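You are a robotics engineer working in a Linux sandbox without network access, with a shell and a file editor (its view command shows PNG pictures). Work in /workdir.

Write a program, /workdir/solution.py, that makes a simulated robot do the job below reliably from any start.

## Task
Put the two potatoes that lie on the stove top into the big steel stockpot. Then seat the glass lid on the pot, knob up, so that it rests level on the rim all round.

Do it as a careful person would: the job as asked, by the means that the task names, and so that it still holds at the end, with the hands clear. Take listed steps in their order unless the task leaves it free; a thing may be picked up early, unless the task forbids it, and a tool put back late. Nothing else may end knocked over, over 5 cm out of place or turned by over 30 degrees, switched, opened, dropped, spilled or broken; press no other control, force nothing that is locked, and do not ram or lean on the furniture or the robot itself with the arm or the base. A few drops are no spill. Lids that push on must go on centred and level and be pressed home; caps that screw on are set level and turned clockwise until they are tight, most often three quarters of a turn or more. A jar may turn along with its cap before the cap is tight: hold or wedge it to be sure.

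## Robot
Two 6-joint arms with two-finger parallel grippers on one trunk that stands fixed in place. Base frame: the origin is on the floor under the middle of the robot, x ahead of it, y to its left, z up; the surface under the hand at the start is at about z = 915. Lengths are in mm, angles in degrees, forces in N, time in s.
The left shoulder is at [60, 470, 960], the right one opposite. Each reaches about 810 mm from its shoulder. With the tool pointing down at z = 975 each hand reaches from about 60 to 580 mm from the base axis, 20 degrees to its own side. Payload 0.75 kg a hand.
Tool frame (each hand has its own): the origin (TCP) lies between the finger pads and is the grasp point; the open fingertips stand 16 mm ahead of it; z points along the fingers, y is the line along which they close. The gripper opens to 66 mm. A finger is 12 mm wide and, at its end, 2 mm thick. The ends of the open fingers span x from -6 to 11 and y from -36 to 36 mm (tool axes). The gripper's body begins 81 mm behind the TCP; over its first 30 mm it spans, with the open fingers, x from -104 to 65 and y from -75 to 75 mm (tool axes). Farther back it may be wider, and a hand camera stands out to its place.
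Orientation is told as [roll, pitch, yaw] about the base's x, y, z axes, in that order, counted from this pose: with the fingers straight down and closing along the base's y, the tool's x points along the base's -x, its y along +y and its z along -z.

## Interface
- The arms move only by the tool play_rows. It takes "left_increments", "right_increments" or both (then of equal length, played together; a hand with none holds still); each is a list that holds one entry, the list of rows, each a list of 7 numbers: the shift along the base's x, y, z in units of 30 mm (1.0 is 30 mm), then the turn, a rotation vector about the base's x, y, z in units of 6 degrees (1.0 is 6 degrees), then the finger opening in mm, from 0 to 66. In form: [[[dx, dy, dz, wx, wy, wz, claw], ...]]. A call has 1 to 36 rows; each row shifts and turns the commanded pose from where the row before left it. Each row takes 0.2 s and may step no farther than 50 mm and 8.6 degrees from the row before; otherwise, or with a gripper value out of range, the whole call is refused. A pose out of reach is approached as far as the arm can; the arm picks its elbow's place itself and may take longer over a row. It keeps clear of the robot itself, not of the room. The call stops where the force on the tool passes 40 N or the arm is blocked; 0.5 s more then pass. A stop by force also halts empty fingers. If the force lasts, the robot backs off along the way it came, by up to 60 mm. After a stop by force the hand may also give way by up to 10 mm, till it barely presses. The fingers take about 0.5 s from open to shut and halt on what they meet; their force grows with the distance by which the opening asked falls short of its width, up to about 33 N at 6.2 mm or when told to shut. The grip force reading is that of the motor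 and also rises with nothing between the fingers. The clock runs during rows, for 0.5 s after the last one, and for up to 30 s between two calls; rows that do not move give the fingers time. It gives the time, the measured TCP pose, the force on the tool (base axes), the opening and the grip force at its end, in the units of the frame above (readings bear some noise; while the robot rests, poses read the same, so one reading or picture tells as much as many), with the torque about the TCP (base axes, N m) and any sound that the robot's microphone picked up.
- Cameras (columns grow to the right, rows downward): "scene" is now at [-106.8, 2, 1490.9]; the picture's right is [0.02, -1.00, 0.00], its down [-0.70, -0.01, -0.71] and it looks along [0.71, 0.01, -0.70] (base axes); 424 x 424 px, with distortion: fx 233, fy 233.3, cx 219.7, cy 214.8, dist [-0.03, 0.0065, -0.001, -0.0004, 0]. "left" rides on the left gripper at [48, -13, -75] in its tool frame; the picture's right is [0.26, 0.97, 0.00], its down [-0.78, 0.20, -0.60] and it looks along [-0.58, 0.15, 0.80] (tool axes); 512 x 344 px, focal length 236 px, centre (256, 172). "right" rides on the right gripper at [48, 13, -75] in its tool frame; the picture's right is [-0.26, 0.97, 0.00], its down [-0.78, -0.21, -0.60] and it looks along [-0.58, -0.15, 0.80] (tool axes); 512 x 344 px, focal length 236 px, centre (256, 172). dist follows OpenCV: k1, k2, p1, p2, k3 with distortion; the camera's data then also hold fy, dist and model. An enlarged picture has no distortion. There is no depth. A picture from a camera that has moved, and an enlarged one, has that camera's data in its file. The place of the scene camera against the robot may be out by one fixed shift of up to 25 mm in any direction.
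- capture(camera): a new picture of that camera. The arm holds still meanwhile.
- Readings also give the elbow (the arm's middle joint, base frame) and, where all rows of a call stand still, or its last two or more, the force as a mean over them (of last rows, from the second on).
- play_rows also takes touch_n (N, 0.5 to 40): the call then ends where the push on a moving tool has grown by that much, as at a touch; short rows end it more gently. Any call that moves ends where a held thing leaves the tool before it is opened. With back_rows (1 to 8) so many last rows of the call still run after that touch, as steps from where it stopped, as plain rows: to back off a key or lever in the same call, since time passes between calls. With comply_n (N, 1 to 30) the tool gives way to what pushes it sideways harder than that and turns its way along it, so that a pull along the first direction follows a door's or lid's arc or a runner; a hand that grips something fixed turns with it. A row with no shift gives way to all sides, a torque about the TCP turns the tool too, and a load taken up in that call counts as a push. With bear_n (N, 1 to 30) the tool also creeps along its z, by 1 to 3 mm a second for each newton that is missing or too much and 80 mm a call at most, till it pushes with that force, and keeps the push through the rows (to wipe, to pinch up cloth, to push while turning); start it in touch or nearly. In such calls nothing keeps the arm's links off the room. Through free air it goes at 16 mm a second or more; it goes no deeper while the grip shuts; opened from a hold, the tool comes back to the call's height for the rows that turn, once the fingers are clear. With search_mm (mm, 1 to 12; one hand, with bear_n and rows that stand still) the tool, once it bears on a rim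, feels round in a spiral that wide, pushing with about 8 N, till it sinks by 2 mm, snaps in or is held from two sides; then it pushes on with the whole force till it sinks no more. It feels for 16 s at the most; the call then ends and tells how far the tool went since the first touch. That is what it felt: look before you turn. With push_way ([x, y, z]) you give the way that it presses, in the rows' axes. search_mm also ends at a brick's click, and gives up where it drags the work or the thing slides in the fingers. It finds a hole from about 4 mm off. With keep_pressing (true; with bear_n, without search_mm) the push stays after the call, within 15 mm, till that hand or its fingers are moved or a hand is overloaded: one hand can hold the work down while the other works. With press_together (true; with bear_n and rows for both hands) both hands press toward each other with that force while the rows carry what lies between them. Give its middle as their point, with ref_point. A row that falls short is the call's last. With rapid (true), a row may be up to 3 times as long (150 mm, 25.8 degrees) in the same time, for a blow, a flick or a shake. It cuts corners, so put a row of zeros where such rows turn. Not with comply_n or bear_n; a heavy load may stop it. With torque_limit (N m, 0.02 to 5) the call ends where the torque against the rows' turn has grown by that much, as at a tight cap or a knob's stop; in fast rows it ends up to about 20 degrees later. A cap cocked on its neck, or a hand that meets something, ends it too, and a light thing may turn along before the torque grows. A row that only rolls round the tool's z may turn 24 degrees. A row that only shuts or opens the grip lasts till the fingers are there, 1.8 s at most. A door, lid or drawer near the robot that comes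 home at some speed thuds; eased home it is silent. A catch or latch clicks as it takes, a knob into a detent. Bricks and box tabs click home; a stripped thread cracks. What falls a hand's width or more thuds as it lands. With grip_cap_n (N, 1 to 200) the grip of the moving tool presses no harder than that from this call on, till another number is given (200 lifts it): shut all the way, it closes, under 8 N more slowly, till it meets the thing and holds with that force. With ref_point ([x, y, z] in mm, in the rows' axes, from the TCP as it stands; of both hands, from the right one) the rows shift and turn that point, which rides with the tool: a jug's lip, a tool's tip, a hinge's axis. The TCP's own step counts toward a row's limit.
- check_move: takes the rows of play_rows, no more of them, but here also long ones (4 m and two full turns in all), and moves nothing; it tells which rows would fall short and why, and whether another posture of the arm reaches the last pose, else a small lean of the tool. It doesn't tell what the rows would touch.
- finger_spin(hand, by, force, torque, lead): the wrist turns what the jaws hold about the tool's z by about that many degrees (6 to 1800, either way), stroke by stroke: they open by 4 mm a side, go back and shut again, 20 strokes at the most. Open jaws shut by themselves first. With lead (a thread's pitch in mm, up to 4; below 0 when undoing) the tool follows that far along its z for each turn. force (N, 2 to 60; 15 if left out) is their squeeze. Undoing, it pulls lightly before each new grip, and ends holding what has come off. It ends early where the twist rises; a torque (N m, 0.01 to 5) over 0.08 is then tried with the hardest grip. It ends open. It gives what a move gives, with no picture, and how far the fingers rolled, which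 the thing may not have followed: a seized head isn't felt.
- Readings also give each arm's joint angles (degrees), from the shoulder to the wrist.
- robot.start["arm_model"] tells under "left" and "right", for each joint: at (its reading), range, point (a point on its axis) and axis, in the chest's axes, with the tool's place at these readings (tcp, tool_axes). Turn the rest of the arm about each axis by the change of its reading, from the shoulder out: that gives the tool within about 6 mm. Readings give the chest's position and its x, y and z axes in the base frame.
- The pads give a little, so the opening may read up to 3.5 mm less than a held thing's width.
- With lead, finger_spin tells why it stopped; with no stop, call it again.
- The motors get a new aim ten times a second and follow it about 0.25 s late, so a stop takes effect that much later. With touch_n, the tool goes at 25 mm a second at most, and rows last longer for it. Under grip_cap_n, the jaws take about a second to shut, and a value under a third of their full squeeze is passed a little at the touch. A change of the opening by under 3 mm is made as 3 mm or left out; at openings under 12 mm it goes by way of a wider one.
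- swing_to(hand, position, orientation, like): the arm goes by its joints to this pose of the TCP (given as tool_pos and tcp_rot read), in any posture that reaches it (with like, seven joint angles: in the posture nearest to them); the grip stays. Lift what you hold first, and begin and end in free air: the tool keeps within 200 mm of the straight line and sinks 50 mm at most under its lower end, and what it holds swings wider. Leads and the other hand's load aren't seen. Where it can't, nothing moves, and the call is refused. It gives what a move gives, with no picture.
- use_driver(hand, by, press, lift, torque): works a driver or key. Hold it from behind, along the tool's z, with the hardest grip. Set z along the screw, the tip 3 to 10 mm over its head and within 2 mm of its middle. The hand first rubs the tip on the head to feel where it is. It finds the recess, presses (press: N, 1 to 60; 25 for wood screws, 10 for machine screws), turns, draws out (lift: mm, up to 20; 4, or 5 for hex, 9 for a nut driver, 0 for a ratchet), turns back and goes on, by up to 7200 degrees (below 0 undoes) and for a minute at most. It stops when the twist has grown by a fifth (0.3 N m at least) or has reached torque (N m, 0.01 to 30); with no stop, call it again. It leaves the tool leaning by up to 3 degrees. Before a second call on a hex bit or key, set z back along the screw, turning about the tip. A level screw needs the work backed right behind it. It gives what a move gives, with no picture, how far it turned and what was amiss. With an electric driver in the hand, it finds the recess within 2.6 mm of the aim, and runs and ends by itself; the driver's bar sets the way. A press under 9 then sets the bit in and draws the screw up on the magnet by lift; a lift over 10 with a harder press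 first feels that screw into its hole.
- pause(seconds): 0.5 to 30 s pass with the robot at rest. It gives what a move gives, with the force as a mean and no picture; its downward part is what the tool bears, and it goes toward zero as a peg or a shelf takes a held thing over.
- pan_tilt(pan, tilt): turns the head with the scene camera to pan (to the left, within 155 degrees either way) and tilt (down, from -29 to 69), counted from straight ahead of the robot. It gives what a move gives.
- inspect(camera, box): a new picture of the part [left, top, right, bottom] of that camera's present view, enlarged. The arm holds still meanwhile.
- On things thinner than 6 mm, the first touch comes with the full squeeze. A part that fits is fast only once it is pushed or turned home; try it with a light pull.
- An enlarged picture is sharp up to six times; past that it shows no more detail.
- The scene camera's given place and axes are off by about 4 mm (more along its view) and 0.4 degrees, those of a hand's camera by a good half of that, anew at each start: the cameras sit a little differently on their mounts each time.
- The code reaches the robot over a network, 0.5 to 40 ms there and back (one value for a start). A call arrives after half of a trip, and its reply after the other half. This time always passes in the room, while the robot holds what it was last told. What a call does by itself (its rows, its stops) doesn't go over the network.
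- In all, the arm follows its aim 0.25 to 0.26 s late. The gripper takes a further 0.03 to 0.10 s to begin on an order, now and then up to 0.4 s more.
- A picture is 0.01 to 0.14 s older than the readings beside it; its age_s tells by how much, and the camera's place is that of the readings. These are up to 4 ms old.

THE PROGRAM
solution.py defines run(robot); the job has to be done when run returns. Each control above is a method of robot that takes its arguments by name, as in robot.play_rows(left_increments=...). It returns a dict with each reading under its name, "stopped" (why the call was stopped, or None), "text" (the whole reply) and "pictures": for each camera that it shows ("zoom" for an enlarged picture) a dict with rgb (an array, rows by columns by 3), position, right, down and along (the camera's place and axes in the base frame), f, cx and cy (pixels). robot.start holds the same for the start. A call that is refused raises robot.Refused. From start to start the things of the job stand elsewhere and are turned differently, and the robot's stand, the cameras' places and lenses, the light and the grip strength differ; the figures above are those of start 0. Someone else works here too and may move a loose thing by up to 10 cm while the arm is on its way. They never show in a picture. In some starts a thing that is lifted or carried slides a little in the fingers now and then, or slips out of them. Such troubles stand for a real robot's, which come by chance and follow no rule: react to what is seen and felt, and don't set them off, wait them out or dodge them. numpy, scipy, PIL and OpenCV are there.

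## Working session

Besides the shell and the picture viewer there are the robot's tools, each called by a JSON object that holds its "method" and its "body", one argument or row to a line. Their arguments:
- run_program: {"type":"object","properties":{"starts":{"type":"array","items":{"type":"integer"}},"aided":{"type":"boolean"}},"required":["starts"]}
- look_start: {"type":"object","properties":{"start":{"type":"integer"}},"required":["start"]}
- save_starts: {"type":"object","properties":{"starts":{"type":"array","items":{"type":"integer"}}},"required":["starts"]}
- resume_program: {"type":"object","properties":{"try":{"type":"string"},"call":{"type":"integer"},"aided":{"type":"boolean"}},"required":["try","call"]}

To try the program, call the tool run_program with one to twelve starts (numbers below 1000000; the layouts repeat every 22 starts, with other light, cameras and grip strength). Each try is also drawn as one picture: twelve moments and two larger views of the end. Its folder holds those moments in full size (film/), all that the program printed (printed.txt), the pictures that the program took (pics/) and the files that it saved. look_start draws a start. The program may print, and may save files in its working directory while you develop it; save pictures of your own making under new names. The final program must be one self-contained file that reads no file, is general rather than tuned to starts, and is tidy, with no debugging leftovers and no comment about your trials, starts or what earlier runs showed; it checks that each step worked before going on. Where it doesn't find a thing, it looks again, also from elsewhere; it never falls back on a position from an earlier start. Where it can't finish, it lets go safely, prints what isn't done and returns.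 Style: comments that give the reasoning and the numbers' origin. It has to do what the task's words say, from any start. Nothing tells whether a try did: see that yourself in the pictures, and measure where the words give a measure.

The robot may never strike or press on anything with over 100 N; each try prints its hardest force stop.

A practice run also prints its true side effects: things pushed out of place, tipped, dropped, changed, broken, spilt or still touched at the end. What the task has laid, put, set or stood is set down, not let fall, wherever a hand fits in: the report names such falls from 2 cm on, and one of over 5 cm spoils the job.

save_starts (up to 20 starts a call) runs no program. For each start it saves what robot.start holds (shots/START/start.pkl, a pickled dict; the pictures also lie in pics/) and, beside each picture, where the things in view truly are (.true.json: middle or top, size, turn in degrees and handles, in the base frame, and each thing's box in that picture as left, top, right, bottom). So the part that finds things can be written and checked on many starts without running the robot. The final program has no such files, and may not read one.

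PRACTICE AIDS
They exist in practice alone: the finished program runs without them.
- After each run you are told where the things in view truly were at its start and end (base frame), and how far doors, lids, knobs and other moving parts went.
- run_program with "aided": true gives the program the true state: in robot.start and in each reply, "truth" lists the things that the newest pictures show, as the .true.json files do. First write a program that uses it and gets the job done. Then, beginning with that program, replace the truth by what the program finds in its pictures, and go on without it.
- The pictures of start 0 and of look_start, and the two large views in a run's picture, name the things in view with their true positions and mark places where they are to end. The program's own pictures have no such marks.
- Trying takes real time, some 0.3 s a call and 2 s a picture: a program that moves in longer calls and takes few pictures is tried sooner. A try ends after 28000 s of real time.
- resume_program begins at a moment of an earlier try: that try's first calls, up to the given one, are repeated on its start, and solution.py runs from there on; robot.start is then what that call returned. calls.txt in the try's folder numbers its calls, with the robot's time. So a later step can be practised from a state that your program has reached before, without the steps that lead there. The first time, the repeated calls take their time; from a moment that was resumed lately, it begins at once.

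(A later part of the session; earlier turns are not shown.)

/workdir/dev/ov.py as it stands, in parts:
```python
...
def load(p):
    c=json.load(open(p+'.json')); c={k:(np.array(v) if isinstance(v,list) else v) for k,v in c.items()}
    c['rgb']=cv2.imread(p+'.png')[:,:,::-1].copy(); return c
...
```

```bash
cd /workdir && cat src/e_task.py && cat dev/logtail.py dev/build.sh
```

```text
# ------------------------------------------------------------------- the job
SEATED = 3.5        # the lid is 8 mm wider than the opening all round; this leaves 4 to spare
STABLE = 80.0       # the lid lies firm on the rim while its middle is 20 mm inside it


class Unfinished(Exception):
    """The job can't be carried further."""


def nearest(things, point):
    return min(things, key=lambda thing: flat_distance(thing.centre, point), default=None)


def lookout(hand, point, short):
    """A pose so many mm short of the point, from where the hand camera sees it."""
    pose = np.r_[point - short * heading(azimuth(hand, point)), 0, 0, 0]
    pose[2] = CARRY_Z + 15
    while span_of(hand, pose) > REACH - 10:
        if pose[3] < 24:
            pose[3] += 2
        else:
            pose[:3] -= 5 * heading(azimuth(hand, pose))
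    return pose


class Job:
    def __init__(self, robot):
        self.robot = robot
        self.arms = {hand: Arm(robot, hand) for hand in ("right", "left")}
        self.shift = np.zeros(3)    # what the head camera's given place is out by
        self.pot = None
        self.inside = []            # potatoes in the pot
        self.outside = []           # potatoes on the stove
        self.way_back = None        # poses over and at the place of what is held
        self.to_do = ["put the potatoes into the pot", "seat the lid"]

    # Looking ------------------------------------------------------------------
    def zoom(self, point, half):
        """An enlarged head picture of so many mm round the point."""
        head = View(self.robot.start["pictures"]["scene"], self.shift)
        extent = np.array(head.rgb.shape[1::-1])
        size = extent * min(2 * half / head.grain(point) / extent[0], 1)
        corner = np.clip(head.project(point) - size / 2, 0, extent - size)
        box = [int(value) for value in (*corner, *(corner + size))]
        return View(self.robot.inspect(camera="scene", box=box)["pictures"]["zoom"], self.shift)

    def views(self):
        """Ever new views of the stove: by the head, then by the hands, which first look
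        where the pot hides the stove from the head."""
        middle = np.array([500.0, -20.0, POTATO_Z])
        yield self.zoom(middle, 520)
        hidden = middle if self.pot is None else self.pot.centre + 170 * heading(0.0)
        for hand, point in (("right", hidden), ("left", hidden), ("right", middle + [40, -300, 0]),
                            ("left", middle + [40, 280, 0]), ("right", middle - [130, 120, 0])):
            arm = self.arms[hand]
            arm.reach(lookout(hand, point, 130), 15, step=30)
            view = arm.look()
            arm.park()
            yield view
        yield self.zoom(middle, 700)

    def align(self, error):
        """Shift the head camera, and all that it has found, to agree with a hand."""
        shift = error * [1, 1, 0]
        self.shift += shift
        for thing in (self.pot, *self.inside, *self.outside):
            thing.centre = thing.centre + shift

    def move_pot(self, centre, yaw):
        """Take note of where the pot is; what is in it has gone along."""
        for potato in self.inside:
            potato.centre = potato.centre + centre - self.pot.centre
        self.pot = Pot(centre, yaw)

    def find_pot(self):
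        for view in self.views():
            for guess in likely_places(view, ring(103.3, 0.0), RIM, 3):
                view = self.zoom(guess - 30 * UP, 180)
                pot, score = fit_pot(view, guess)
                if score < 0.45:
                    continue
                # The pot's known height tells how much too high or low the camera is given.
                if self.pot is None:
                    self.shift[2] += RIM - pot.centre[2]
                    view.eye[2] += RIM - pot.centre[2]
                guess = view.on_level(view.project(pot.centre + (self.pot is None) * (RIM - pot.centre[2]) * UP), RIM)
                centre, _ = fit_level(view, pot_outline(view.eye - guess, pot.yaw), guess, 6)
                self.move_pot(centre, pot.yaw)
                return
        raise Unfinished("the pot isn't to be seen")

    def pot_stands(self, covered):
        """Whether the pot is still in its place. If it has been pushed and shows well
        enough past the hand or the lid, its new place is noted."""
        centre, outline = self.pot.centre, body_outline if covered else pot_outline
        view = self.zoom(centre - 20 * UP, 180)
        place, score = fit_level(view, outline(view.eye - centre, self.pot.yaw), centre, 15)
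        if score < 0.27:
            return False
        if flat_distance(place, centre) > 4:
            self.move_pot(place, self.pot.yaw)
        return True

    def find_potatoes(self):
        """The potatoes that lie on the stove, each looked at closely if the head sees it."""
        places = stove_places(POTATO_Z, 6.0)
        places = places[np.linalg.norm((places - self.pot.centre)[:, :2], axis=1) > POT_R + 15]
        for view in self.views():
            self.outside = [potato for potato in potatoes_in(view, places[view.shows(places)], 0.5)
                            if not self.seen_through_rim(view, potato.centre)]
            if self.outside:
                return
        raise Unfinished("no other potato is to be seen")

    def seen_through_rim(self, view, point):
        return flat_distance(view.on_level(view.project(point), RIM), self.pot.centre) < POT_R - 10

    def look_into_pot(self):
        """The potatoes on the pot's floor, as the right hand sees them."""
        arm = self.arms["right"]
        arm.reach(lookout(arm.hand, self.pot.centre, 110), 8)
        floor = np.r_[self.pot.centre[:2], POT_FLOOR + POTATO[2]]
        return potatoes_in(arm.look(), disc(floor, POT_INNER_R - 15, 5.0), 0.45)

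    def find_lid(self):
        """The middle of the lid's underside, on the pot or on the stove."""
        lid = fit_lid(self.zoom(self.pot.centre, 210), self.pot.centre, 100)
        if lid is not None:
            return fit_lid(self.zoom(lid, 150), lid, 6)
        for view in self.views():
            for guess in likely_places(view, lid_outline(view.eye - [480, 100, TOP]), TOP, 4):
                lid = fit_lid(self.zoom(guess, 160), guess, 35)
                if lid is not None:
                    return lid
        raise Unfinished("the lid isn't to be seen")

    # The potatoes -------------------------------------------------------------
    def fill_pot(self):
        for _ in range(10):
            self.find_pot()
            self.find_potatoes()
            arm, potato = self.choose_potato()
            try:
                load = self.take_potato(arm, potato)
                if load is not None:
                    self.lay_in_pot(arm, load)
            except Slipped:
                arm.release()
            if arm is not self.arms["right"]:
                arm.park()
            self.count_potatoes()
            self.arms["right"].park()
            if len(self.inside) >= 2:
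                return
        raise Unfinished("a potato won't be carried")

    def count_potatoes(self):
        """Those that were let go in the pot stay counted if its wall now hides them."""
        seen = self.look_into_pot()
        for potato in seen:
            self.inside = [other for other in self.inside if other is not nearest(self.inside, potato.centre)]
        self.inside += seen

    def choose_potato(self):
        for arm in self.arms.values():
            for potato in sorted(self.outside, key=lambda p: flat_distance(p.centre, SHOULDER[arm.hand])):
                if self.plan_pick(arm, potato, potato):
                    return arm, potato
        raise Unfinished("a potato lies where no hand gets at it")

    def plan_pick(self, arm, potato, seen):
        return plan_pick(arm.hand, seen, self.pot, [other for other in self.outside if other is not potato])

    def take_potato(self, arm, potato):
        """Pick the potato up. Gives its skin in tool axes, or None if it has to be sought anew."""
        over, grasp = self.plan_pick(arm, potato, potato)
        arm.reach(over, 5)

        def sight(view, near, radius, close):
            return nearest(potatoes_in(view, disc(near.centre, radius, 5.0), 0.5, close), near.centre)

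        # Head and hand look at the same moment: their difference is then the head's
        # error, even if someone has pushed the potato meanwhile.
        by_head = sight(self.zoom(potato.centre, 130), potato, 30, False)
        if by_head is not None:
            potato.centre = by_head.centre
        seen = sight(arm.look(), potato, 45, True)
        if seen is None or flat_distance(seen.centre, potato.centre) > 50:
            return None
        if by_head is not None:
            self.align(seen.centre - potato.centre)
        plan = self.plan_pick(arm, potato, seen)
        if plan is None:
            return None
        over, grasp = plan
        arm.reach(over, 5)

        # The fingers open only 4 mm a side wider than the potato, so the aim is
        # corrected on the way down, and again with the fingertips just over it.
        shares = [0.5, 0.24, 0.0]
        for _ in range(6):
            share = shares[0]
            arm.reach(grasp + share * (over - grasp), 2, step=15 if share else 8, tries=4)
            before, seen = seen, sight(arm.look(), seen, 20, True)
            if seen is None or flat_distance(seen.centre, before.centre) > 22:
                break
            error = seen.centre - before.centre
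            if by_head is not None and share:
                self.align(error)
            grasp = shifted(arm.hand, grasp, error)
            over = shifted(arm.hand, over, error * [1, 1, 0])
            if share == 0.5 or (share and np.linalg.norm(error[:2]) < 3.5):
                shares.pop(0)
            elif not share:
                if arm.grip(44, 63):
                    self.way_back = over, grasp
                    middle = (seen.centre - arm.point) @ arm.axes * [1, 0, 1]   # the fingers centre it
                    load = middle + seen.skin() @ arm.axes
                    arm.reach(over, 6, step=15)
                    return load
                break
        arm.release()
        arm.reach(over, 10, step=15)
        return None

    def lay_in_pot(self, arm, load):
        """Lower the held potato to the pot's floor and let it go there."""
        hand, nudge = arm.hand, np.zeros(3)
        for _ in range(5):
            planned = self.pot.centre
            pot = Pot(planned + nudge, self.pot.yaw)
            plan = plan_drop(hand, load, pot, self.inside, first=not self.inside)
            if plan is None:
                break
            high, low = plan
            arm.reach(high, 2.5, step=18)
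            if not self.pot_stands(covered=False):
                arm.park()
                self.find_pot()
            if flat_distance(self.pot.centre, planned) > 4:
                continue

            # The way ends a little under the floor, so that the potato meets it.
            end = low - np.r_[(placed(hand, low, load)[:, 2].min() - POT_FLOOR + 7) * UP, 0, 0, 0]
            way = [low + share * (high - low) for share in (0.75, 0.5, 0.25, 0.0)]
            any(arm.lower(pose) for pose in (*way, end))
            held = placed(hand, arm.pose, load).mean(axis=0)
            laid = held[2] - POT_FLOOR - POTATO[2] < 32
            if laid:
                arm.release()
                self.inside.append(Potato(np.r_[held[:2], POT_FLOOR + POTATO[2]], 0.0))
            else:
                nudge += self.obstacle(arm, load, pot)
            for pose in (*way[::-1], high):
                if pose[2] > arm.point[2] + 10:
                    arm.reach(pose, 5, step=14, tries=2)
            if laid:
                return
        self.put_back(arm)

    def obstacle(self, arm, load, pot):
        """The hand is held up in the pot. If it is by the rim, how far the pot seems to
        be out of its place; else the potato in it is noted to lie under the held one."""
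        held = placed(arm.hand, arm.pose, load)
        if self.inside and held[:, 2].min() < POT_FLOOR + 2 * POTATO[2] + 8:
            under = nearest(self.inside, held.mean(axis=0))
            under.centre = under.centre + 0.5 * (held.mean(axis=0) - under.centre) * [1, 1, 0]
            return np.zeros(3)
        points = np.vstack([arm_points(arm.hand, arm.pose), held])
        touch = points[np.argmin(pot_gap(points, pot, True))]
        return 10 * unit((pot.centre - touch) * [1, 1, 0])

    def put_back(self, arm):
        """Set what the hand holds down where it came from."""
        over, place = self.way_back
        arm.reach(over, 8)
        arm.reach(place + np.r_[15 * UP, 0, 0, 0], 4, step=15)
        arm.lower(place - np.r_[8 * UP, 0, 0, 0])
        arm.release()
        arm.reach(backed_off(arm.hand, place, 60), 8, step=12)

    # The lid ------------------------------------------------------------------
    def seat_lid(self):
        for _ in range(8):
            lid = self.find_lid()
            if lid[2] == TOP or not self.pot_stands(covered=True):
                self.find_pot()
            if lid[2] == RIM and flat_distance(lid, self.pot.centre) <= SEATED:
                return
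            plans = {hand: plan_lid(hand, lid, self.pot) for hand in self.arms}
            hand = min((hand for hand in plans if plans[hand]), key=plans.get, default=None)
            if hand is None:
                raise Unfinished("the lid lies where no hand gets at it")
            arm, lean = self.arms[hand], plans[hand][1]
            try:
                if self.take_lid(arm, lid, lean):
                    self.set_lid(arm, lean, lid[2])
            except Slipped:
                arm.release()
            arm.park()
        raise Unfinished("the lid won't stay in the middle of the rim")

    def take_lid(self, arm, lid, lean):
        """Grip the knob. False if the lid has to be sought anew."""
        knob = lid + KNOB_UP * UP

        def pose(back):
            return backed_off(arm.hand, np.r_[knob, lean, 0, 0], back + 2)

        above = pose(KNOB_AHEAD)
        above[2] = max(above[2], CARRY_Z)
        arm.reach(above, 15, step=28)
        for back, within in ((KNOB_AHEAD, 45), (40, 16), (0, 10), (0, 6)):
            arm.reach(pose(back), 2, step=12, tries=4)
            if back == KNOB_AHEAD:
                lid, score = fit_level(self.zoom(lid, 160), LID_EDGE, lid, 10)
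                if score < 0.3:
                    break
            seen, score = fit_knob(arm.look(), knob, within)
            if score < 0.55:
                break
            knob = seen
            if back == 0 and (within == 6 or np.linalg.norm(pose(0)[:3] - arm.point) < 3):
                if arm.grip(33, 46):
                    self.align(knob - lid)
                    return True
                arm.release()
                break
        arm.reach(pose(KNOB_AHEAD), 8, step=14)
        return False

    def set_lid(self, arm, lean, level):
        """Carry the gripped lid from that level to the pot, as far as this hand reaches."""
        hand, pose = arm.hand, np.r_[arm.point, lean, 0, 0]
        start, over_lid = pose.copy(), pose[2] - level
        if level == TOP:
            # Its edge may lie under a handle, so it is drawn away before it is raised.
            pose[2] += 20
            arm.reach(pose, 6, step=10)
            away = unit((pose[:3] - self.pot.centre) * [1, 1, 0])
            while pot_gap(np.r_[pose[:2], HANDLE_Z], self.pot, False) < LID_R + 20:
                pose[:3] += 5 * away
            arm.reach(pose, 6, step=10)
        pose[2] = RIM + over_lid + (LID_LIFT if level == TOP else 12)
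        self.way_back = pose.copy(), start
        arm.reach(pose, 6, step=15)

        rest, error = RIM + over_lid, np.zeros(3)      # where the TCP is when the lid rests
        for attempt in range(7):
            goal = lid_goal(hand, lean, self.pot)
            short = flat_distance(goal, self.pot.centre)
            if short > STABLE:
                return self.hand_on(arm, lean, over_lid)
            pose[:2] = (goal + error)[:2]
            if flat_distance(pose, arm.point) > 25:
                arm.reach(pose, 8, step=15, tries=10)
            planned = self.pot.centre
            if not self.pot_stands(covered=True):
                arm.reach(self.way_back[0], 8, step=15)
                self.find_pot()
            if flat_distance(self.pot.centre, planned) > 4:
                continue

            # Resting on the rim, the lid is level and at a known height, so that one
            # picture tells its place, however it may have slid in the fingers.
            pose[2] = rest + 9
            arm.reach(pose, 3 if short else 1.5, step=8)
            if not arm.lower(pose - np.r_[17 * UP, 0, 0, 0], step=6):
                rest -= 8
                continue
            rest = arm.point[2]
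            lid, score = fit_level(self.zoom(goal, 165), LID_EDGE, goal, 35)
            if score > 0.3:
                miss, off = flat_distance(lid, goal), flat_distance(lid, self.pot.centre)
                if off < STABLE + 4 and (miss < (12 if short else 2) or attempt >= 4):
                    arm.release()
                    arm.reach(backed_off(hand, np.r_[arm.point, lean, 0, 0], 70), 8, step=10, tries=3)
                    return
                error = (arm.point - lid) * [1, 1, 0]
            pose[:3] = arm.point + 9 * UP
            arm.move(pose, 8)
        self.hand_on(arm, lean, over_lid)

    def hand_on(self, arm, lean, over_lid):
        """Set the lid down on the stove, where the other hand can take it to the pot."""
        other = next(hand for hand in self.arms if hand != arm.hand)

        def suits(place):
            plan = plan_lid(other, place, self.pot)
            way = grip_poses(place, lean, (0, RIM + LID_LIFT - TOP))
            return plan is not None and plan[0] < STABLE and strain(arm.hand, way).max() <= 0

        spot = free_spot(arm.point, LID_R, self.pot, suits)
        if spot is not None:
            place = np.r_[spot + over_lid * UP, lean, 0, 0]
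            over = np.r_[spot[:2], RIM + LID_LIFT + over_lid, lean, 0, 0]
            arm.reach(np.r_[arm.point[:2], over[2:]], 8, step=15)
            self.way_back = over, place
        self.put_back(arm)

    # The whole ----------------------------------------------------------------
    def do(self):
        for arm in self.arms.values():
            arm.swing_aside()
        for step in (self.fill_pot, self.seat_lid):
            step()
            self.to_do.pop(0)

    def let_go(self):
        for arm in self.arms.values():
            try:
                if arm.held is not None:
                    self.put_back(arm)
            except Slipped:
                arm.release()
            arm.park()


def run(robot):
    job = Job(robot)
    try:
        job.do()
    except (Unfinished, robot.Refused) as reason:
        print(f"Not done: {' and '.join(job.to_do)} ({reason}).")
        job.let_go()


# ===== dev logging =====
import pickle as _pk, sys as _sys, functools as _ft
_T=[]; _DEP=[0]
def _fmt(x):
    if isinstance(x,float): return '%.2f'%x
    if isinstance(x,(list,tuple)): return '('+', '.join(_fmt(y) for y in x[:6])+')'
    if isinstance(x,Potato): return 'Potato(%s %.0f %.2f)'%(x.centre,x.yaw,x.score)
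    if isinstance(x,Pot): return 'Pot(%s %.0f)'%(x.centre,x.yaw)
    if isinstance(x,Arm): return x.hand
    if isinstance(x,np.ndarray): return str(x) if x.size<8 else '..'
    if isinstance(x,(View,Job)): return ''
    return str(x)
def _note(s): _T.append('%4d %6.1f '%(len(_LOG.items),_LOG.last['time'])+' '*_DEP[0]+s)
def _wrap(owner,name,args=False,enter=False):
    f=owner[name] if isinstance(owner,dict) else getattr(owner,name)
    @_ft.wraps(f)
    def g(*a,**k):
        if enter: _note('> '+name+' '+(_fmt(a) if args else '')); _DEP[0]+=1
        try: r=f(*a,**k)
        except Slipped: _note('SLIPPED in '+name); raise
        finally: _DEP[0]-=enter
        if name in('reach','lower'): _note('%s %s %s -> %s off %s op %s'%(name,a[0].hand[0],a[1],r,a[0].point-a[1][:3],a[0].opening))
        elif name=='grip': _note('grip %s %s'%(r,a[0].opening))
        elif not enter or r is not None: _note('%s %s= %s'%(name,_fmt(a) if args and not enter else '',_fmt(r)))
        return r
    if isinstance(owner,dict): owner[name]=g
    else: setattr(owner,name,g)
for _n in('fit_level','fit_pot','fit_lid','fit_knob','potatoes_in','plan_pick','plan_drop','plan_lid','free_spot'): _wrap(globals(),_n)
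for _n in('reach','lower','grip','release'): _wrap(Arm,_n)
for _n in('find_pot','pot_stands','find_potatoes','find_lid','take_potato','lay_in_pot','put_back','take_lid','set_lid','hand_on','count_potatoes','obstacle','let_go'):
    if hasattr(Job,_n): _wrap(Job,_n,True,True)
_wrap(Job,'align',True)
class _Log:
    def __init__(s,r): s._r=r; s.start=r.start; s.Refused=r.Refused; s.items=[]; s.last=r.start; s.seen={}; s._pics(r.start,'start',{})
    def _pics(s,r,tag,kw):
        for k,p in (r.get('pictures') or {}).items():
            q={a:b for a,b in p.items() if a!='rgb'}; q['png']=cv2.imencode('.png',p['rgb'][:,:,::-1])[1].tobytes()
            s.items.append(dict(kind='pic',tag=tag,cam=kw.get('camera',k),zoom=k=='zoom',pic=q,truth=r.get('truth'),read={a:b for a,b in s.last.items() if a not in('pictures','text','truth','arm_model')}))
            if r.get('truth') and tag!='start':
                st=' '.join('%s%s%s'%({'potato':'P','stockpot':'POT','stockpot lid':'LID'}[t['name']],[int(c) for c in t['centre']],'t%d'%t['tilt'] if t['name']!='potato' and t['tilt'] else '') for t in sorted(r['truth'],key=lambda t:(t['name'],t['size'])) if t['name'] in('potato','stockpot','stockpot lid'))
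                if any(w not in s.seen.get('t','') for w in st.split('] ')): _note('    TRUTH '+st); s.seen['t']=st
    def __getattr__(s,name):
        f=getattr(s._r,name)
        def g(**kw):
            fr=_sys._getframe(1)
            while fr.f_code.co_name in('zoom','look','g','play','move','reach','<genexpr>','<listcomp>') and fr.f_back: fr=fr.f_back
            tag=fr.f_code.co_name
            r=f(**kw)
            if 'left_tool_pos' in r:
                s.last=r; s.items.append(dict(kind=name,tag=tag,kw=kw,read={a:b for a,b in r.items() if a not in('pictures','text','truth')}))
                if r['stopped']: _note('[stopped] '+r['stopped'][:70 if 'passed its limit' not in r['stopped'] else 30])
                if 'sound' in r['text']: _note('[SOUND] %s'%[l for l in r['text'].split('\n') if 'sound' in l])
            s._pics(r,tag,kw); return r
        return g
_run=run
def run(robot):
    global _LOG
    np.set_printoptions(precision=1,suppress=True,linewidth=200)
    _LOG=_Log(robot)
    try: _run(_LOG)
    finally: _pk.dump(_LOG.items,open('log.pkl','wb')); open('trace.txt','w').write('\n'.join(_T)+'\n')
#!/bin/bash
# build.sh [dev]  -> solution.py
cd /workdir; cat src/a_geometry.py src/b_vision.py src/c_plan.py src/d_motion.py src/e_task.py > solution.py
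[ "$1" = dev ] && cat dev/logtail.py >> solution.py
[ -n "$2" ] && cat $2 >> solution.py
python -c "exec(open('solution.py').read())" && wc -l solution.py
```

{"method": "run_program", "body": {
  "starts": [0,1,2],
  "aided": true
}}

```text
start 0: the program crashed; ended at 2 s after 3 calls; force stops 0; side effects: none; picture: runs/011_start0/film.png
truly, at the start (base frame, mm): potato middle [519.0, -300.0, 936.0], turned 57.0 degrees; stockpot middle [441.0, -47.0, 978.0], turned 4.0 degrees; potato middle [379.0, -229.0, 939.0], turned -151.0 degrees; stockpot lid middle [482.0, 217.0, 940.0], turned 108.0 degrees; oven mitt middle [480.0, -515.0, 943.0]; vent fan button middle [537.0, -365.0, 1432.0], slid to -0.0 (shut 0.0, open 3.0); cooktop light button middle [537.0, -303.0, 1432.0], slid to -0.0 (shut 0.0, open 3.0); utensil unit top drawer middle [500.0, 529.0, 805.0], slid to 0.0 (shut 0.0, open 400.0); microwave start button middle [537.0, -303.0, 1497.0], slid to -0.0 (shut 0.0, open 3.0)
truly, at the end (base frame, mm): potato middle [519.0, -300.0, 936.0], turned 57.0 degrees; stockpot middle [441.0, -47.0, 978.0], turned 4.0 degrees; potato middle [379.0, -229.0, 939.0], turned -151.0 degrees; stockpot lid middle [482.0, 217.0, 940.0], turned 108.0 degrees; oven mitt middle [480.0, -515.0, 943.0]; vent fan button middle [537.0, -365.0, 1432.0], slid to -0.0 (shut 0.0, open 3.0); cooktop light button middle [537.0, -303.0, 1432.0], slid to -0.0 (shut 0.0, open 3.0); microwave start button middle [537.0, -303.0, 1497.0], slid to -0.0 (shut 0.0, open 3.0); utensil unit top drawer middle [500.0, 529.0, 805.0], slid to 0.0 (shut 0.0, open 400.0)
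truly, parts that move: vent fan button slides from 0 (shut) to 3 (open) mm: -0 at the start, -0 to -0 on the way, -0 at the end; cooktop light button slides from 0 (shut) to 3 (open) mm: -0 at the start, -0 to -0 on the way, -0 at the end; utensil unit top drawer slides from 0 (shut) to 400 (open) mm: 0 at the start, 0 to 0 on the way, 0 at the end; microwave start button slides from 0 (shut) to 3 (open) mm: -0 at the start, -0 to -0 on the way, -0 at the end
Traceback (most recent call last):
  File "solution.py", line 1353, in run
    try: _run(_LOG)
         ~~~~^^^^^^
  File "solution.py", line 1288, in run
    job.do()
    ~~~~~~^^
  File "solution.py", line 1272, in do
    step()
    ~~~~^^
  File "solution.py", line 1006, in fill_pot
    self.find_pot()
    ~~~~~~~~~~~~~^^
  File "solution.py", line 1312, in g
    try: r=f(*a,**k)
           ~^^^^^^^^
  File "solution.py", line 942, in find_pot
    for view in self.views():
                ~~~~~~~~~~^^
  File "solution.py", line 917, in views
    yield self.zoom(middle, 520)
          ~~~~~~~~~^^^^^^^^^^^^^
  File "solution.py", line 911, in zoom
    return View(self.robot.inspect(camera="scene", box=box)["pictures"]["zoom"], self.shift)
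                ~~~~~~~~~~~~~~~~~~^^^^^^^^^^^^^^^^^^^^^^^^^
  File "solution.py", line 1346, in g
    s._pics(r,tag,kw); return r
    ~~~~~~~^^^^^^^^^^
  File "solution.py", line 1333, in _pics
    st=' '.join('%s%s%s'%({'potato':'P','stockpot':'POT','stockpot lid':'LID'}[t['name']],[int(c) for c in t['centre']],'t%d'%t['tilt'] if t['name']!='potato' and t['tilt'] else '') for t in sorted(r['truth'],key=lambda t:(t['name'],t['size'])) if t['name'] in('potato','stockpot','stockpot lid'))
                                                                                                                                                                                               ~~~~~~^^^^^^^^^^^^^^^^^^^^^^^^^^^^^^^^^^^^^^^^^^^^^^^
  File "solution.py", line 1333, in <lambda>
    st=' '.join('%s%s%s'%({'potato':'P','stockpot':'POT','stockpot lid':'LID'}[t['name']],[int(c) for c in t['centre']],'t%d'%t['tilt'] if t['name']!='potato' and t['tilt'] else '') for t in sorted(r['truth'],key=lambda t:(t['name'],t['size'])) if t['name'] in('potato','stockpot','stockpot lid'))
                                                                                                                                                                                                                                         ~^^^^^^^^
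KeyError: 'size'

start 1: the program crashed; ended at 2 s after 3 calls; force stops 0; side effects: none; picture: runs/011_start1/film.png
truly, at the start (base frame, mm): potato middle [590.0, -261.0, 936.0], turned -98.0 degrees; stockpot middle [593.0, -43.0, 978.0], turned -1.0 degrees; potato middle [377.0, -157.0, 939.0], turned -151.0 degrees; stockpot lid middle [458.0, 262.0, 940.0], turned 153.0 degrees; oven mitt middle [530.0, -465.0, 943.0]; vent fan button middle [587.0, -315.0, 1432.0], slid to -0.0 (shut 0.0, open 3.0); utensil unit top drawer middle [550.0, 579.0, 805.0], slid to 0.0 (shut 0.0, open 400.0)
truly, at the end (base frame, mm): potato middle [590.0, -261.0, 936.0], turned -98.0 degrees; stockpot middle [593.0, -43.0, 978.0], turned -1.0 degrees; potato middle [377.0, -157.0, 939.0], turned -151.0 degrees; stockpot lid middle [458.0, 262.0, 940.0], turned 153.0 degrees; oven mitt middle [530.0, -465.0, 943.0]; vent fan button middle [587.0, -315.0, 1432.0], slid to -0.0 (shut 0.0, open 3.0)
truly, parts that move: vent fan button slides from 0 (shut) to 3 (open) mm: -0 at the start, -0 to -0 on the way, -0 at the end; utensil unit top drawer slides from 0 (shut) to 400 (open) mm: 0 at the start, 0 to 0 on the way, 0 at the end; cooktop light button slides from 0 (shut) to 3 (open) mm: -0 at the start, -0 to -0 on the way, -0 at the end
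Traceback (most recent call last):
  File "solution.py", line 1353, in run
    try: _run(_LOG)
         ~~~~^^^^^^
  File "solution.py", line 1288, in run
    job.do()
    ~~~~~~^^
  File "solution.py", line 1272, in do
    step()
    ~~~~^^
  File "solution.py", line 1006, in fill_pot
    self.find_pot()
    ~~~~~~~~~~~~~^^
  File "solution.py", line 1312, in g
    try: r=f(*a,**k)
           ~^^^^^^^^
  File "solution.py", line 942, in find_pot
    for view in self.views():
                ~~~~~~~~~~^^
  File "solution.py", line 917, in views
    yield self.zoom(middle, 520)
          ~~~~~~~~~^^^^^^^^^^^^^
  File "solution.py", line 911, in zoom
    return View(self.robot.inspect(camera="scene", box=box)["pictures"]["zoom"], self.shift)
                ~~~~~~~~~~~~~~~~~~^^^^^^^^^^^^^^^^^^^^^^^^^
  File "solution.py", line 1346, in g
    s._pics(r,tag,kw); return r
    ~~~~~~~^^^^^^^^^^
  File "solution.py", line 1333, in _pics
    st=' '.join('%s%s%s'%({'potato':'P','stockpot':'POT','stockpot lid':'LID'}[t['name']],[int(c) for c in t['centre']],'t%d'%t['tilt'] if t['name']!='potato' and t['tilt'] else '') for t in sorted(r['truth'],key=lambda t:(t['name'],t['size'])) if t['name'] in('potato','stockpot','stockpot lid'))
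                                                                                                                                                                                               ~~~~~~^^^^^^^^^^^^^^^^^^^^^^^^^^^^^^^^^^^^^^^^^^^^^^^
  File "solution.py", line 1333, in <lambda>
    st=' '.join('%s%s%s'%({'potato':'P','stockpot':'POT','stockpot lid':'LID'}[t['name']],[int(c) for c in t['centre']],'t%d'%t['tilt'] if t['name']!='potato' and t['tilt'] else '') for t in sorted(r['truth'],key=lambda t:(t['name'],t['size'])) if t['name'] in('potato','stockpot','stockpot lid'))
                                                                                                                                                                                                                                         ~^^^^^^^^
KeyError: 'size'

start 2: the program crashed; ended at 2 s after 3 calls; force stops 0; side effects: none; picture: runs/011_start2/film.png
truly, at the start (base frame, mm): potato middle [542.0, -282.0, 936.0], turned 178.0 degrees; stockpot middle [461.0, -81.0, 978.0], turned 173.0 degrees; potato middle [337.0, -306.0, 939.0], turned 9.0 degrees; stockpot lid middle [518.0, 221.0, 940.0], turned -66.0 degrees; oven mitt middle [480.0, -515.0, 943.0]; vent fan button middle [537.0, -365.0, 1432.0], slid to -0.0 (shut 0.0, open 3.0); cooktop light button middle [537.0, -303.0, 1432.0], slid to -0.0 (shut 0.0, open 3.0); utensil unit top drawer middle [500.0, 529.0, 805.0], slid to 0.0 (shut 0.0, open 400.0); microwave stop button middle [537.0, -365.0, 1497.0], slid to -0.0 (shut 0.0, open 3.0); microwave start button middle [537.0, -303.0, 1497.0], slid to -0.0 (shut 0.0, open 3.0)
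truly, at the end (base frame, mm): potato middle [542.0, -282.0, 936.0], turned 178.0 degrees; stockpot middle [461.0, -81.0, 978.0], turned 173.0 degrees; potato middle [337.0, -306.0, 939.0], turned 9.0 degrees; stockpot lid middle [518.0, 221.0, 940.0], turned -66.0 degrees; oven mitt middle [480.0, -515.0, 943.0]; vent fan button middle [537.0, -365.0, 1432.0], slid to -0.0 (shut 0.0, open 3.0); cooktop light button middle [537.0, -303.0, 1432.0], slid to -0.0 (shut 0.0, open 3.0); microwave stop button middle [537.0, -365.0, 1497.0], slid to -0.0 (shut 0.0, open 3.0); microwave start button middle [537.0, -303.0, 1497.0], slid to -0.0 (shut 0.0, open 3.0); utensil unit top drawer middle [500.0, 529.0, 805.0], slid to 0.0 (shut 0.0, open 400.0)
truly, parts that move: vent fan button slides from 0 (shut) to 3 (open) mm: -0 at the start, -0 to -0 on the way, -0 at the end; cooktop light button slides from 0 (shut) to 3 (open) mm: -0 at the start, -0 to -0 on the way, -0 at the end; utensil unit top drawer slides from 0 (shut) to 400 (open) mm: 0 at the start, 0 to 0 on the way, 0 at the end; microwave stop button slides from 0 (shut) to 3 (open) mm: -0 at the start, -0 to -0 on the way, -0 at the end; microwave start button slides from 0 (shut) to 3 (open) mm: -0 at the start, -0 to -0 on the way, -0 at the end
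Traceback (most recent call last):
  File "solution.py", line 1353, in run
    try: _run(_LOG)
         ~~~~^^^^^^
  File "solution.py", line 1288, in run
    job.do()
    ~~~~~~^^
  File "solution.py", line 1272, in do
    step()
    ~~~~^^
  File "solution.py", line 1006, in fill_pot
    self.find_pot()
    ~~~~~~~~~~~~~^^
  File "solution.py", line 1312, in g
    try: r=f(*a,**k)
           ~^^^^^^^^
  File "solution.py", line 942, in find_pot
    for view in self.views():
                ~~~~~~~~~~^^
  File "solution.py", line 917, in views
    yield self.zoom(middle, 520)
          ~~~~~~~~~^^^^^^^^^^^^^
  File "solution.py", line 911, in zoom
    return View(self.robot.inspect(camera="scene", box=box)["pictures"]["zoom"], self.shift)
                ~~~~~~~~~~~~~~~~~~^^^^^^^^^^^^^^^^^^^^^^^^^
  File "solution.py", line 1346, in g
    s._pics(r,tag,kw); return r
    ~~~~~~~^^^^^^^^^^
  File "solution.py", line 1333, in _pics
    st=' '.join('%s%s%s'%({'potato':'P','stockpot':'POT','stockpot lid':'LID'}[t['name']],[int(c) for c in t['centre']],'t%d'%t['tilt'] if t['name']!='potato' and t['tilt'] else '') for t in sorted(r['truth'],key=lambda t:(t['name'],t['size'])) if t['name'] in('potato','stockpot','stockpot lid'))
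                                                                                                                                                                                               ~~~~~~^^^^^^^^^^^^^^^^^^^^^^^^^^^^^^^^^^^^^^^^^^^^^^^
  File "solution.py", line 1333, in <lambda>
    st=' '.join('%s%s%s'%({'potato':'P','stockpot':'POT','stockpot lid':'LID'}[t['name']],[int(c) for c in t['centre']],'t%d'%t['tilt'] if t['name']!='potato' and t['tilt'] else '') for t in sorted(r['truth'],key=lambda t:(t['name'],t['size'])) if t['name'] in('potato','stockpot','stockpot lid'))
                                                                                                                                                                                                                                         ~^^^^^^^^
KeyError: 'size'
```

```bash
cd /workdir && python - <<'E'
import pickle
L=pickle.load(open('runs/011_start0/log.pkl','rb'))
for it in L:
    if it['kind']=='pic' and it['truth']:
        for t in it['truth']: print(t)
        print()
E
ls runs/011_start0
```

```text
{'name': 'potato', 'centre': [519.0, -300.0, 936.0], 'size': [87.0, 56.0, 49.0], 'yaw': 57.0, 'tilt': 17, 'foot_top_z': [900.0, 971.0]}
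{'name': 'stockpot', 'centre': [441.0, -47.0, 978.0], 'size': [290.0, 210.0, 125.0], 'yaw': 4.0, 'tilt': 0, 'foot_top_z': [915.0, 1040.0], 'handles': [[578.0, -38.0, 1028.0], [304.0, -56.0, 1028.0]]}
{'name': 'potato', 'centre': [379.0, -229.0, 939.0], 'size': [81.0, 57.0, 53.0], 'yaw': -151.0, 'tilt': 14, 'foot_top_z': [901.0, 977.0]}
{'name': 'stockpot lid', 'centre': [482.0, 217.0, 940.0], 'size': [218.0, 218.0, 50.0], 'yaw': 108.0, 'tilt': 0, 'foot_top_z': [915.0, 965.0], 'handles': [[482.0, 217.0, 958.0]]}
{'name': 'oven mitt', 'centre': [480.0, -515.0, 943.0], 'corners': [[601.0, -459.0, 957.0], [359.0, -459.0, 957.0], [359.0, -571.0, 957.0], [601.0, -571.0, 957.0]], 'top_z': 965.0}
{'name': 'vent fan button', 'centre': [537.0, -365.0, 1432.0], 'handles': [[535.0, -365.0, 1432.0]], 'moves': 'slides', 'axis': [1.0, 0.0, 0.0], 'now': -0.0, 'shut_open': [0.0, 3.0]}
{'name': 'cooktop light button', 'centre': [537.0, -303.0, 1432.0], 'handles': [[535.0, -303.0, 1432.0]], 'moves': 'slides', 'axis': [1.0, 0.0, 0.0], 'now': -0.0, 'shut_open': [0.0, 3.0]}
{'name': 'utensil unit top drawer', 'centre': [500.0, 529.0, 805.0], 'handles': [[291.0, 529.0, 820.0]], 'moves': 'slides', 'axis': [-1.0, 0.0, 0.0], 'now': 0.0, 'shut_open': [0.0, 400.0]}
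{'name': 'microwave start button', 'centre': [537.0, -303.0, 1497.0], 'handles': [[535.0, -303.0, 1497.0]], 'moves': 'slides', 'axis': [1.0, 0.0, 0.0], 'now': -0.0, 'shut_open': [0.0, 3.0]}

{'name': 'potato', 'centre': [519.0, -300.0, 936.0], 'size': [87.0, 56.0, 49.0], 'yaw': 57.0, 'tilt': 17, 'foot_top_z': [900.0, 971.0]}
{'name': 'stockpot', 'centre': [441.0, -47.0, 978.0], 'size': [290.0, 210.0, 125.0], 'yaw': 4.0, 'tilt': 0, 'foot_top_z': [915.0, 1040.0], 'handles': [[578.0, -38.0, 1028.0], [304.0, -56.0, 1028.0]]}
{'name': 'potato', 'centre': [379.0, -229.0, 939.0], 'size': [81.0, 57.0, 53.0], 'yaw': -151.0, 'tilt': 14, 'foot_top_z': [901.0, 977.0]}
{'name': 'stockpot lid', 'centre': [482.0, 217.0, 940.0], 'size': [218.0, 218.0, 50.0], 'yaw': 108.0, 'tilt': 0, 'foot_top_z': [915.0, 965.0], 'handles': [[482.0, 217.0, 958.0]]}
{'name': 'oven mitt', 'centre': [480.0, -515.0, 943.0], 'corners': [[601.0, -459.0, 957.0], [359.0, -459.0, 957.0], [359.0, -571.0, 957.0], [601.0, -571.0, 957.0]], 'top_z': 965.0}
{'name': 'vent fan button', 'centre': [537.0, -365.0, 1432.0], 'handles': [[535.0, -365.0, 1432.0]], 'moves': 'slides', 'axis': [1.0, 0.0, 0.0], 'now': -0.0, 'shut_open': [0.0, 3.0]}
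{'name': 'cooktop light button', 'centre': [537.0, -303.0, 1432.0], 'handles': [[535.0, -303.0, 1432.0]], 'moves': 'slides', 'axis': [1.0, 0.0, 0.0], 'now': -0.0, 'shut_open': [0.0, 3.0]}
{'name': 'utensil unit top drawer', 'centre': [500.0, 529.0, 805.0], 'handles': [[291.0, 529.0, 820.0]], 'moves': 'slides', 'axis': [-1.0, 0.0, 0.0], 'now': 0.0, 'shut_open': [0.0, 400.0]}
{'name': 'microwave start button', 'centre': [537.0, -303.0, 1497.0], 'handles': [[535.0, -303.0, 1497.0]], 'moves': 'slides', 'axis': [1.0, 0.0, 0.0], 'now': -0.0, 'shut_open': [0.0, 3.0]}

{'name': 'potato', 'centre': [519.0, -300.0, 936.0], 'size': [87.0, 56.0, 49.0], 'yaw': 57.0, 'tilt': 17, 'foot_top_z': [900.0, 971.0]}
{'name': 'stockpot', 'centre': [441.0, -47.0, 978.0], 'size': [290.0, 210.0, 125.0], 'yaw': 4.0, 'tilt': 0, 'foot_top_z': [915.0, 1040.0], 'handles': [[578.0, -38.0, 1028.0], [304.0, -56.0, 1028.0]]}
{'name': 'potato', 'centre': [379.0, -229.0, 939.0], 'size': [81.0, 57.0, 53.0], 'yaw': -151.0, 'tilt': 14, 'foot_top_z': [901.0, 977.0]}
{'name': 'stockpot lid', 'centre': [482.0, 217.0, 940.0], 'size': [218.0, 218.0, 50.0], 'yaw': 108.0, 'tilt': 0, 'foot_top_z': [915.0, 965.0], 'handles': [[482.0, 217.0, 958.0]]}
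{'name': 'oven mitt', 'centre': [480.0, -515.0, 943.0], 'corners': [[601.0, -459.0, 957.0], [359.0, -459.0, 957.0], [359.0, -571.0, 957.0], [601.0, -571.0, 957.0]], 'top_z': 965.0}
{'name': 'vent fan button', 'centre': [537.0, -365.0, 1432.0], 'handles': [[535.0, -365.0, 1432.0]], 'moves': 'slides', 'axis': [1.0, 0.0, 0.0], 'now': -0.0, 'shut_open': [0.0, 3.0]}
{'name': 'cooktop light button', 'centre': [537.0, -303.0, 1432.0], 'handles': [[535.0, -303.0, 1432.0]], 'moves': 'slides', 'axis': [1.0, 0.0, 0.0], 'now': -0.0, 'shut_open': [0.0, 3.0]}
{'name': 'utensil unit top drawer', 'centre': [500.0, 529.0, 805.0], 'handles': [[291.0, 529.0, 820.0]], 'moves': 'slides', 'axis': [-1.0, 0.0, 0.0], 'now': 0.0, 'shut_open': [0.0, 400.0]}
{'name': 'microwave start button', 'centre': [537.0, -303.0, 1497.0], 'handles': [[535.0, -303.0, 1497.0]], 'moves': 'slides', 'axis': [1.0, 0.0, 0.0], 'now': -0.0, 'shut_open': [0.0, 3.0]}

{'name': 'potato', 'centre': [519.0, -300.0, 936.0], 'size': [87.0, 56.0, 49.0], 'yaw': 57.0, 'tilt': 17, 'foot_top_z': [900.0, 971.0]}
{'name': 'stockpot', 'centre': [441.0, -47.0, 978.0], 'size': [290.0, 210.0, 125.0], 'yaw': 4.0, 'tilt': 0, 'foot_top_z': [915.0, 1040.0], 'handles': [[578.0, -38.0, 1028.0], [304.0, -56.0, 1028.0]]}
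{'name': 'potato', 'centre': [379.0, -229.0, 939.0], 'size': [81.0, 57.0, 53.0], 'yaw': -151.0, 'tilt': 14, 'foot_top_z': [901.0, 977.0]}
{'name': 'stockpot lid', 'centre': [482.0, 217.0, 940.0], 'size': [218.0, 218.0, 50.0], 'yaw': 108.0, 'tilt': 0, 'foot_top_z': [915.0, 965.0], 'handles': [[482.0, 217.0, 958.0]]}
{'name': 'oven mitt', 'centre': [480.0, -515.0, 943.0], 'corners': [[601.0, -459.0, 957.0], [359.0, -459.0, 957.0], [359.0, -571.0, 957.0], [601.0, -571.0, 957.0]], 'top_z': 965.0}
{'name': 'vent fan button', 'centre': [537.0, -365.0, 1432.0], 'handles': [[535.0, -365.0, 1432.0]], 'moves': 'slides', 'axis': [1.0, 0.0, 0.0], 'now': -0.0, 'shut_open': [0.0, 3.0]}
{'name': 'cooktop light button', 'centre': [537.0, -303.0, 1432.0], 'handles': [[535.0, -303.0, 1432.0]], 'moves': 'slides', 'axis': [1.0, 0.0, 0.0], 'now': -0.0, 'shut_open': [0.0, 3.0]}
{'name': 'microwave start button', 'centre': [537.0, -303.0, 1497.0], 'handles': [[535.0, -303.0, 1497.0]], 'moves': 'slides', 'axis': [1.0, 0.0, 0.0], 'now': -0.0, 'shut_open': [0.0, 3.0]}
{'name': 'utensil unit top drawer', 'centre': [500.0, 529.0, 805.0], 'handles': [[291.0, 529.0, 820.0]], 'moves': 'slides', 'axis': [-1.0, 0.0, 0.0], 'now': 0.0, 'shut_open': [0.0, 400.0]}

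calls.txt
film
film.png
log.pkl
pics
printed.txt
solution.py
trace.txt
```

```bash
cd /workdir && sed -i "s/key=lambda t:(t\['name'\],t\['size'\])/key=lambda t:(t['name'],t.get('size',[]))/" dev/logtail.py && dev/build.sh dev
```

```text
1354 solution.py
```

{"method": "run_program", "body": {
  "starts": [0,1],
  "aided": true
}}

```text
start 0: the program ran to its end; ended at 137 s after 120 calls; force stops 0; side effects: none; picture: runs/012_start0/film.png
truly, at the start (base frame, mm): potato middle [519.0, -300.0, 936.0], turned 57.0 degrees; stockpot middle [441.0, -47.0, 978.0], turned 4.0 degrees; potato middle [379.0, -229.0, 939.0], turned -151.0 degrees; stockpot lid middle [482.0, 217.0, 940.0], turned 108.0 degrees; oven mitt middle [480.0, -515.0, 943.0]; vent fan button middle [537.0, -365.0, 1432.0], slid to -0.0 (shut 0.0, open 3.0); cooktop light button middle [537.0, -303.0, 1432.0], slid to -0.0 (shut 0.0, open 3.0); utensil unit top drawer middle [500.0, 529.0, 805.0], slid to 0.0 (shut 0.0, open 400.0); microwave start button middle [537.0, -303.0, 1497.0], slid to -0.0 (shut 0.0, open 3.0)
truly, at the end (base frame, mm): stockpot middle [441.0, -47.0, 978.0], turned 4.0 degrees; stockpot lid middle [440.0, -46.0, 1065.0], turned 85.0 degrees; oven mitt middle [480.0, -515.0, 943.0]; vent fan button middle [537.0, -365.0, 1432.0], slid to -0.0 (shut 0.0, open 3.0); cooktop light button middle [537.0, -303.0, 1432.0], slid to -0.0 (shut 0.0, open 3.0); microwave start button middle [537.0, -303.0, 1497.0], slid to -0.0 (shut 0.0, open 3.0)
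truly, parts that move: vent fan button slides from 0 (shut) to 3 (open) mm: -0 at the start, -0 to -0 on the way, -0 at the end; cooktop light button slides from 0 (shut) to 3 (open) mm: -0 at the start, -0 to -0 on the way, -0 at the end; utensil unit top drawer slides from 0 (shut) to 400 (open) mm: 0 at the start, 0 to 0 on the way, 0 at the end; microwave start button slides from 0 (shut) to 3 (open) mm: -0 at the start, -0 to -0 on the way, -0 at the end; oven door turns from 0 (shut) to 88 (open) degrees: -0 at the start, -0 to -0 on the way, -0 at the end; oven knob turns from 0 (shut) to 300 (open) degrees: 0 at the start, 0 to 0 on the way, 0 at the end; back left burner knob turns from 0 (shut) to 270 (open) degrees: 0 at the start, 0 to 0 on the way, 0 at the end; back right burner knob turns from 0 (shut) to 270 (open) degrees: 0 at the start, 0 to 0 on the way, 0 at the end

start 1: the program ran to its end; ended at 184 s after 178 calls; force stops 6, the hardest at 40 N; side effects: none; picture: runs/012_start1/film.png
truly, at the start (base frame, mm): potato middle [590.0, -261.0, 936.0], turned -98.0 degrees; stockpot middle [593.0, -43.0, 978.0], turned -1.0 degrees; potato middle [377.0, -157.0, 939.0], turned -151.0 degrees; stockpot lid middle [458.0, 262.0, 940.0], turned 153.0 degrees; oven mitt middle [530.0, -465.0, 943.0]; vent fan button middle [587.0, -315.0, 1432.0], slid to -0.0 (shut 0.0, open 3.0); utensil unit top drawer middle [550.0, 579.0, 805.0], slid to 0.0 (shut 0.0, open 400.0)
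truly, at the end (base frame, mm): stockpot middle [597.0, -38.0, 978.0], turned 1.0 degrees; stockpot lid middle [596.0, -38.0, 1065.0], turned 131.0 degrees; oven mitt middle [530.0, -465.0, 943.0]; vent fan button middle [587.0, -315.0, 1432.0], slid to -0.0 (shut 0.0, open 3.0); cooktop light button middle [587.0, -253.0, 1432.0], slid to -0.0 (shut 0.0, open 3.0)
truly, parts that move: vent fan button slides from 0 (shut) to 3 (open) mm: -0 at the start, -0 to -0 on the way, -0 at the end; utensil unit top drawer slides from 0 (shut) to 400 (open) mm: 0 at the start, 0 to 0 on the way, 0 at the end; cooktop light button slides from 0 (shut) to 3 (open) mm: -0 at the start, -0 to -0 on the way, -0 at the end; oven door turns from 0 (shut) to 88 (open) degrees: -0 at the start, -0 to -0 on the way, -0 at the end; oven knob turns from 0 (shut) to 300 (open) degrees: 0 at the start, 0 to 0 on the way, 0 at the end; back right burner knob turns from 0 (shut) to 270 (open) degrees: 0 at the start, 0 to 0 on the way, 0 at the end; back left burner knob turns from 0 (shut) to 270 (open) degrees: 0 at the start, 0 to 0 on the way, 0 at the end; front right burner knob turns from 0 (shut) to 270 (open) degrees: 0 at the start, 0 to 0 on the way, 0 at the end
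```

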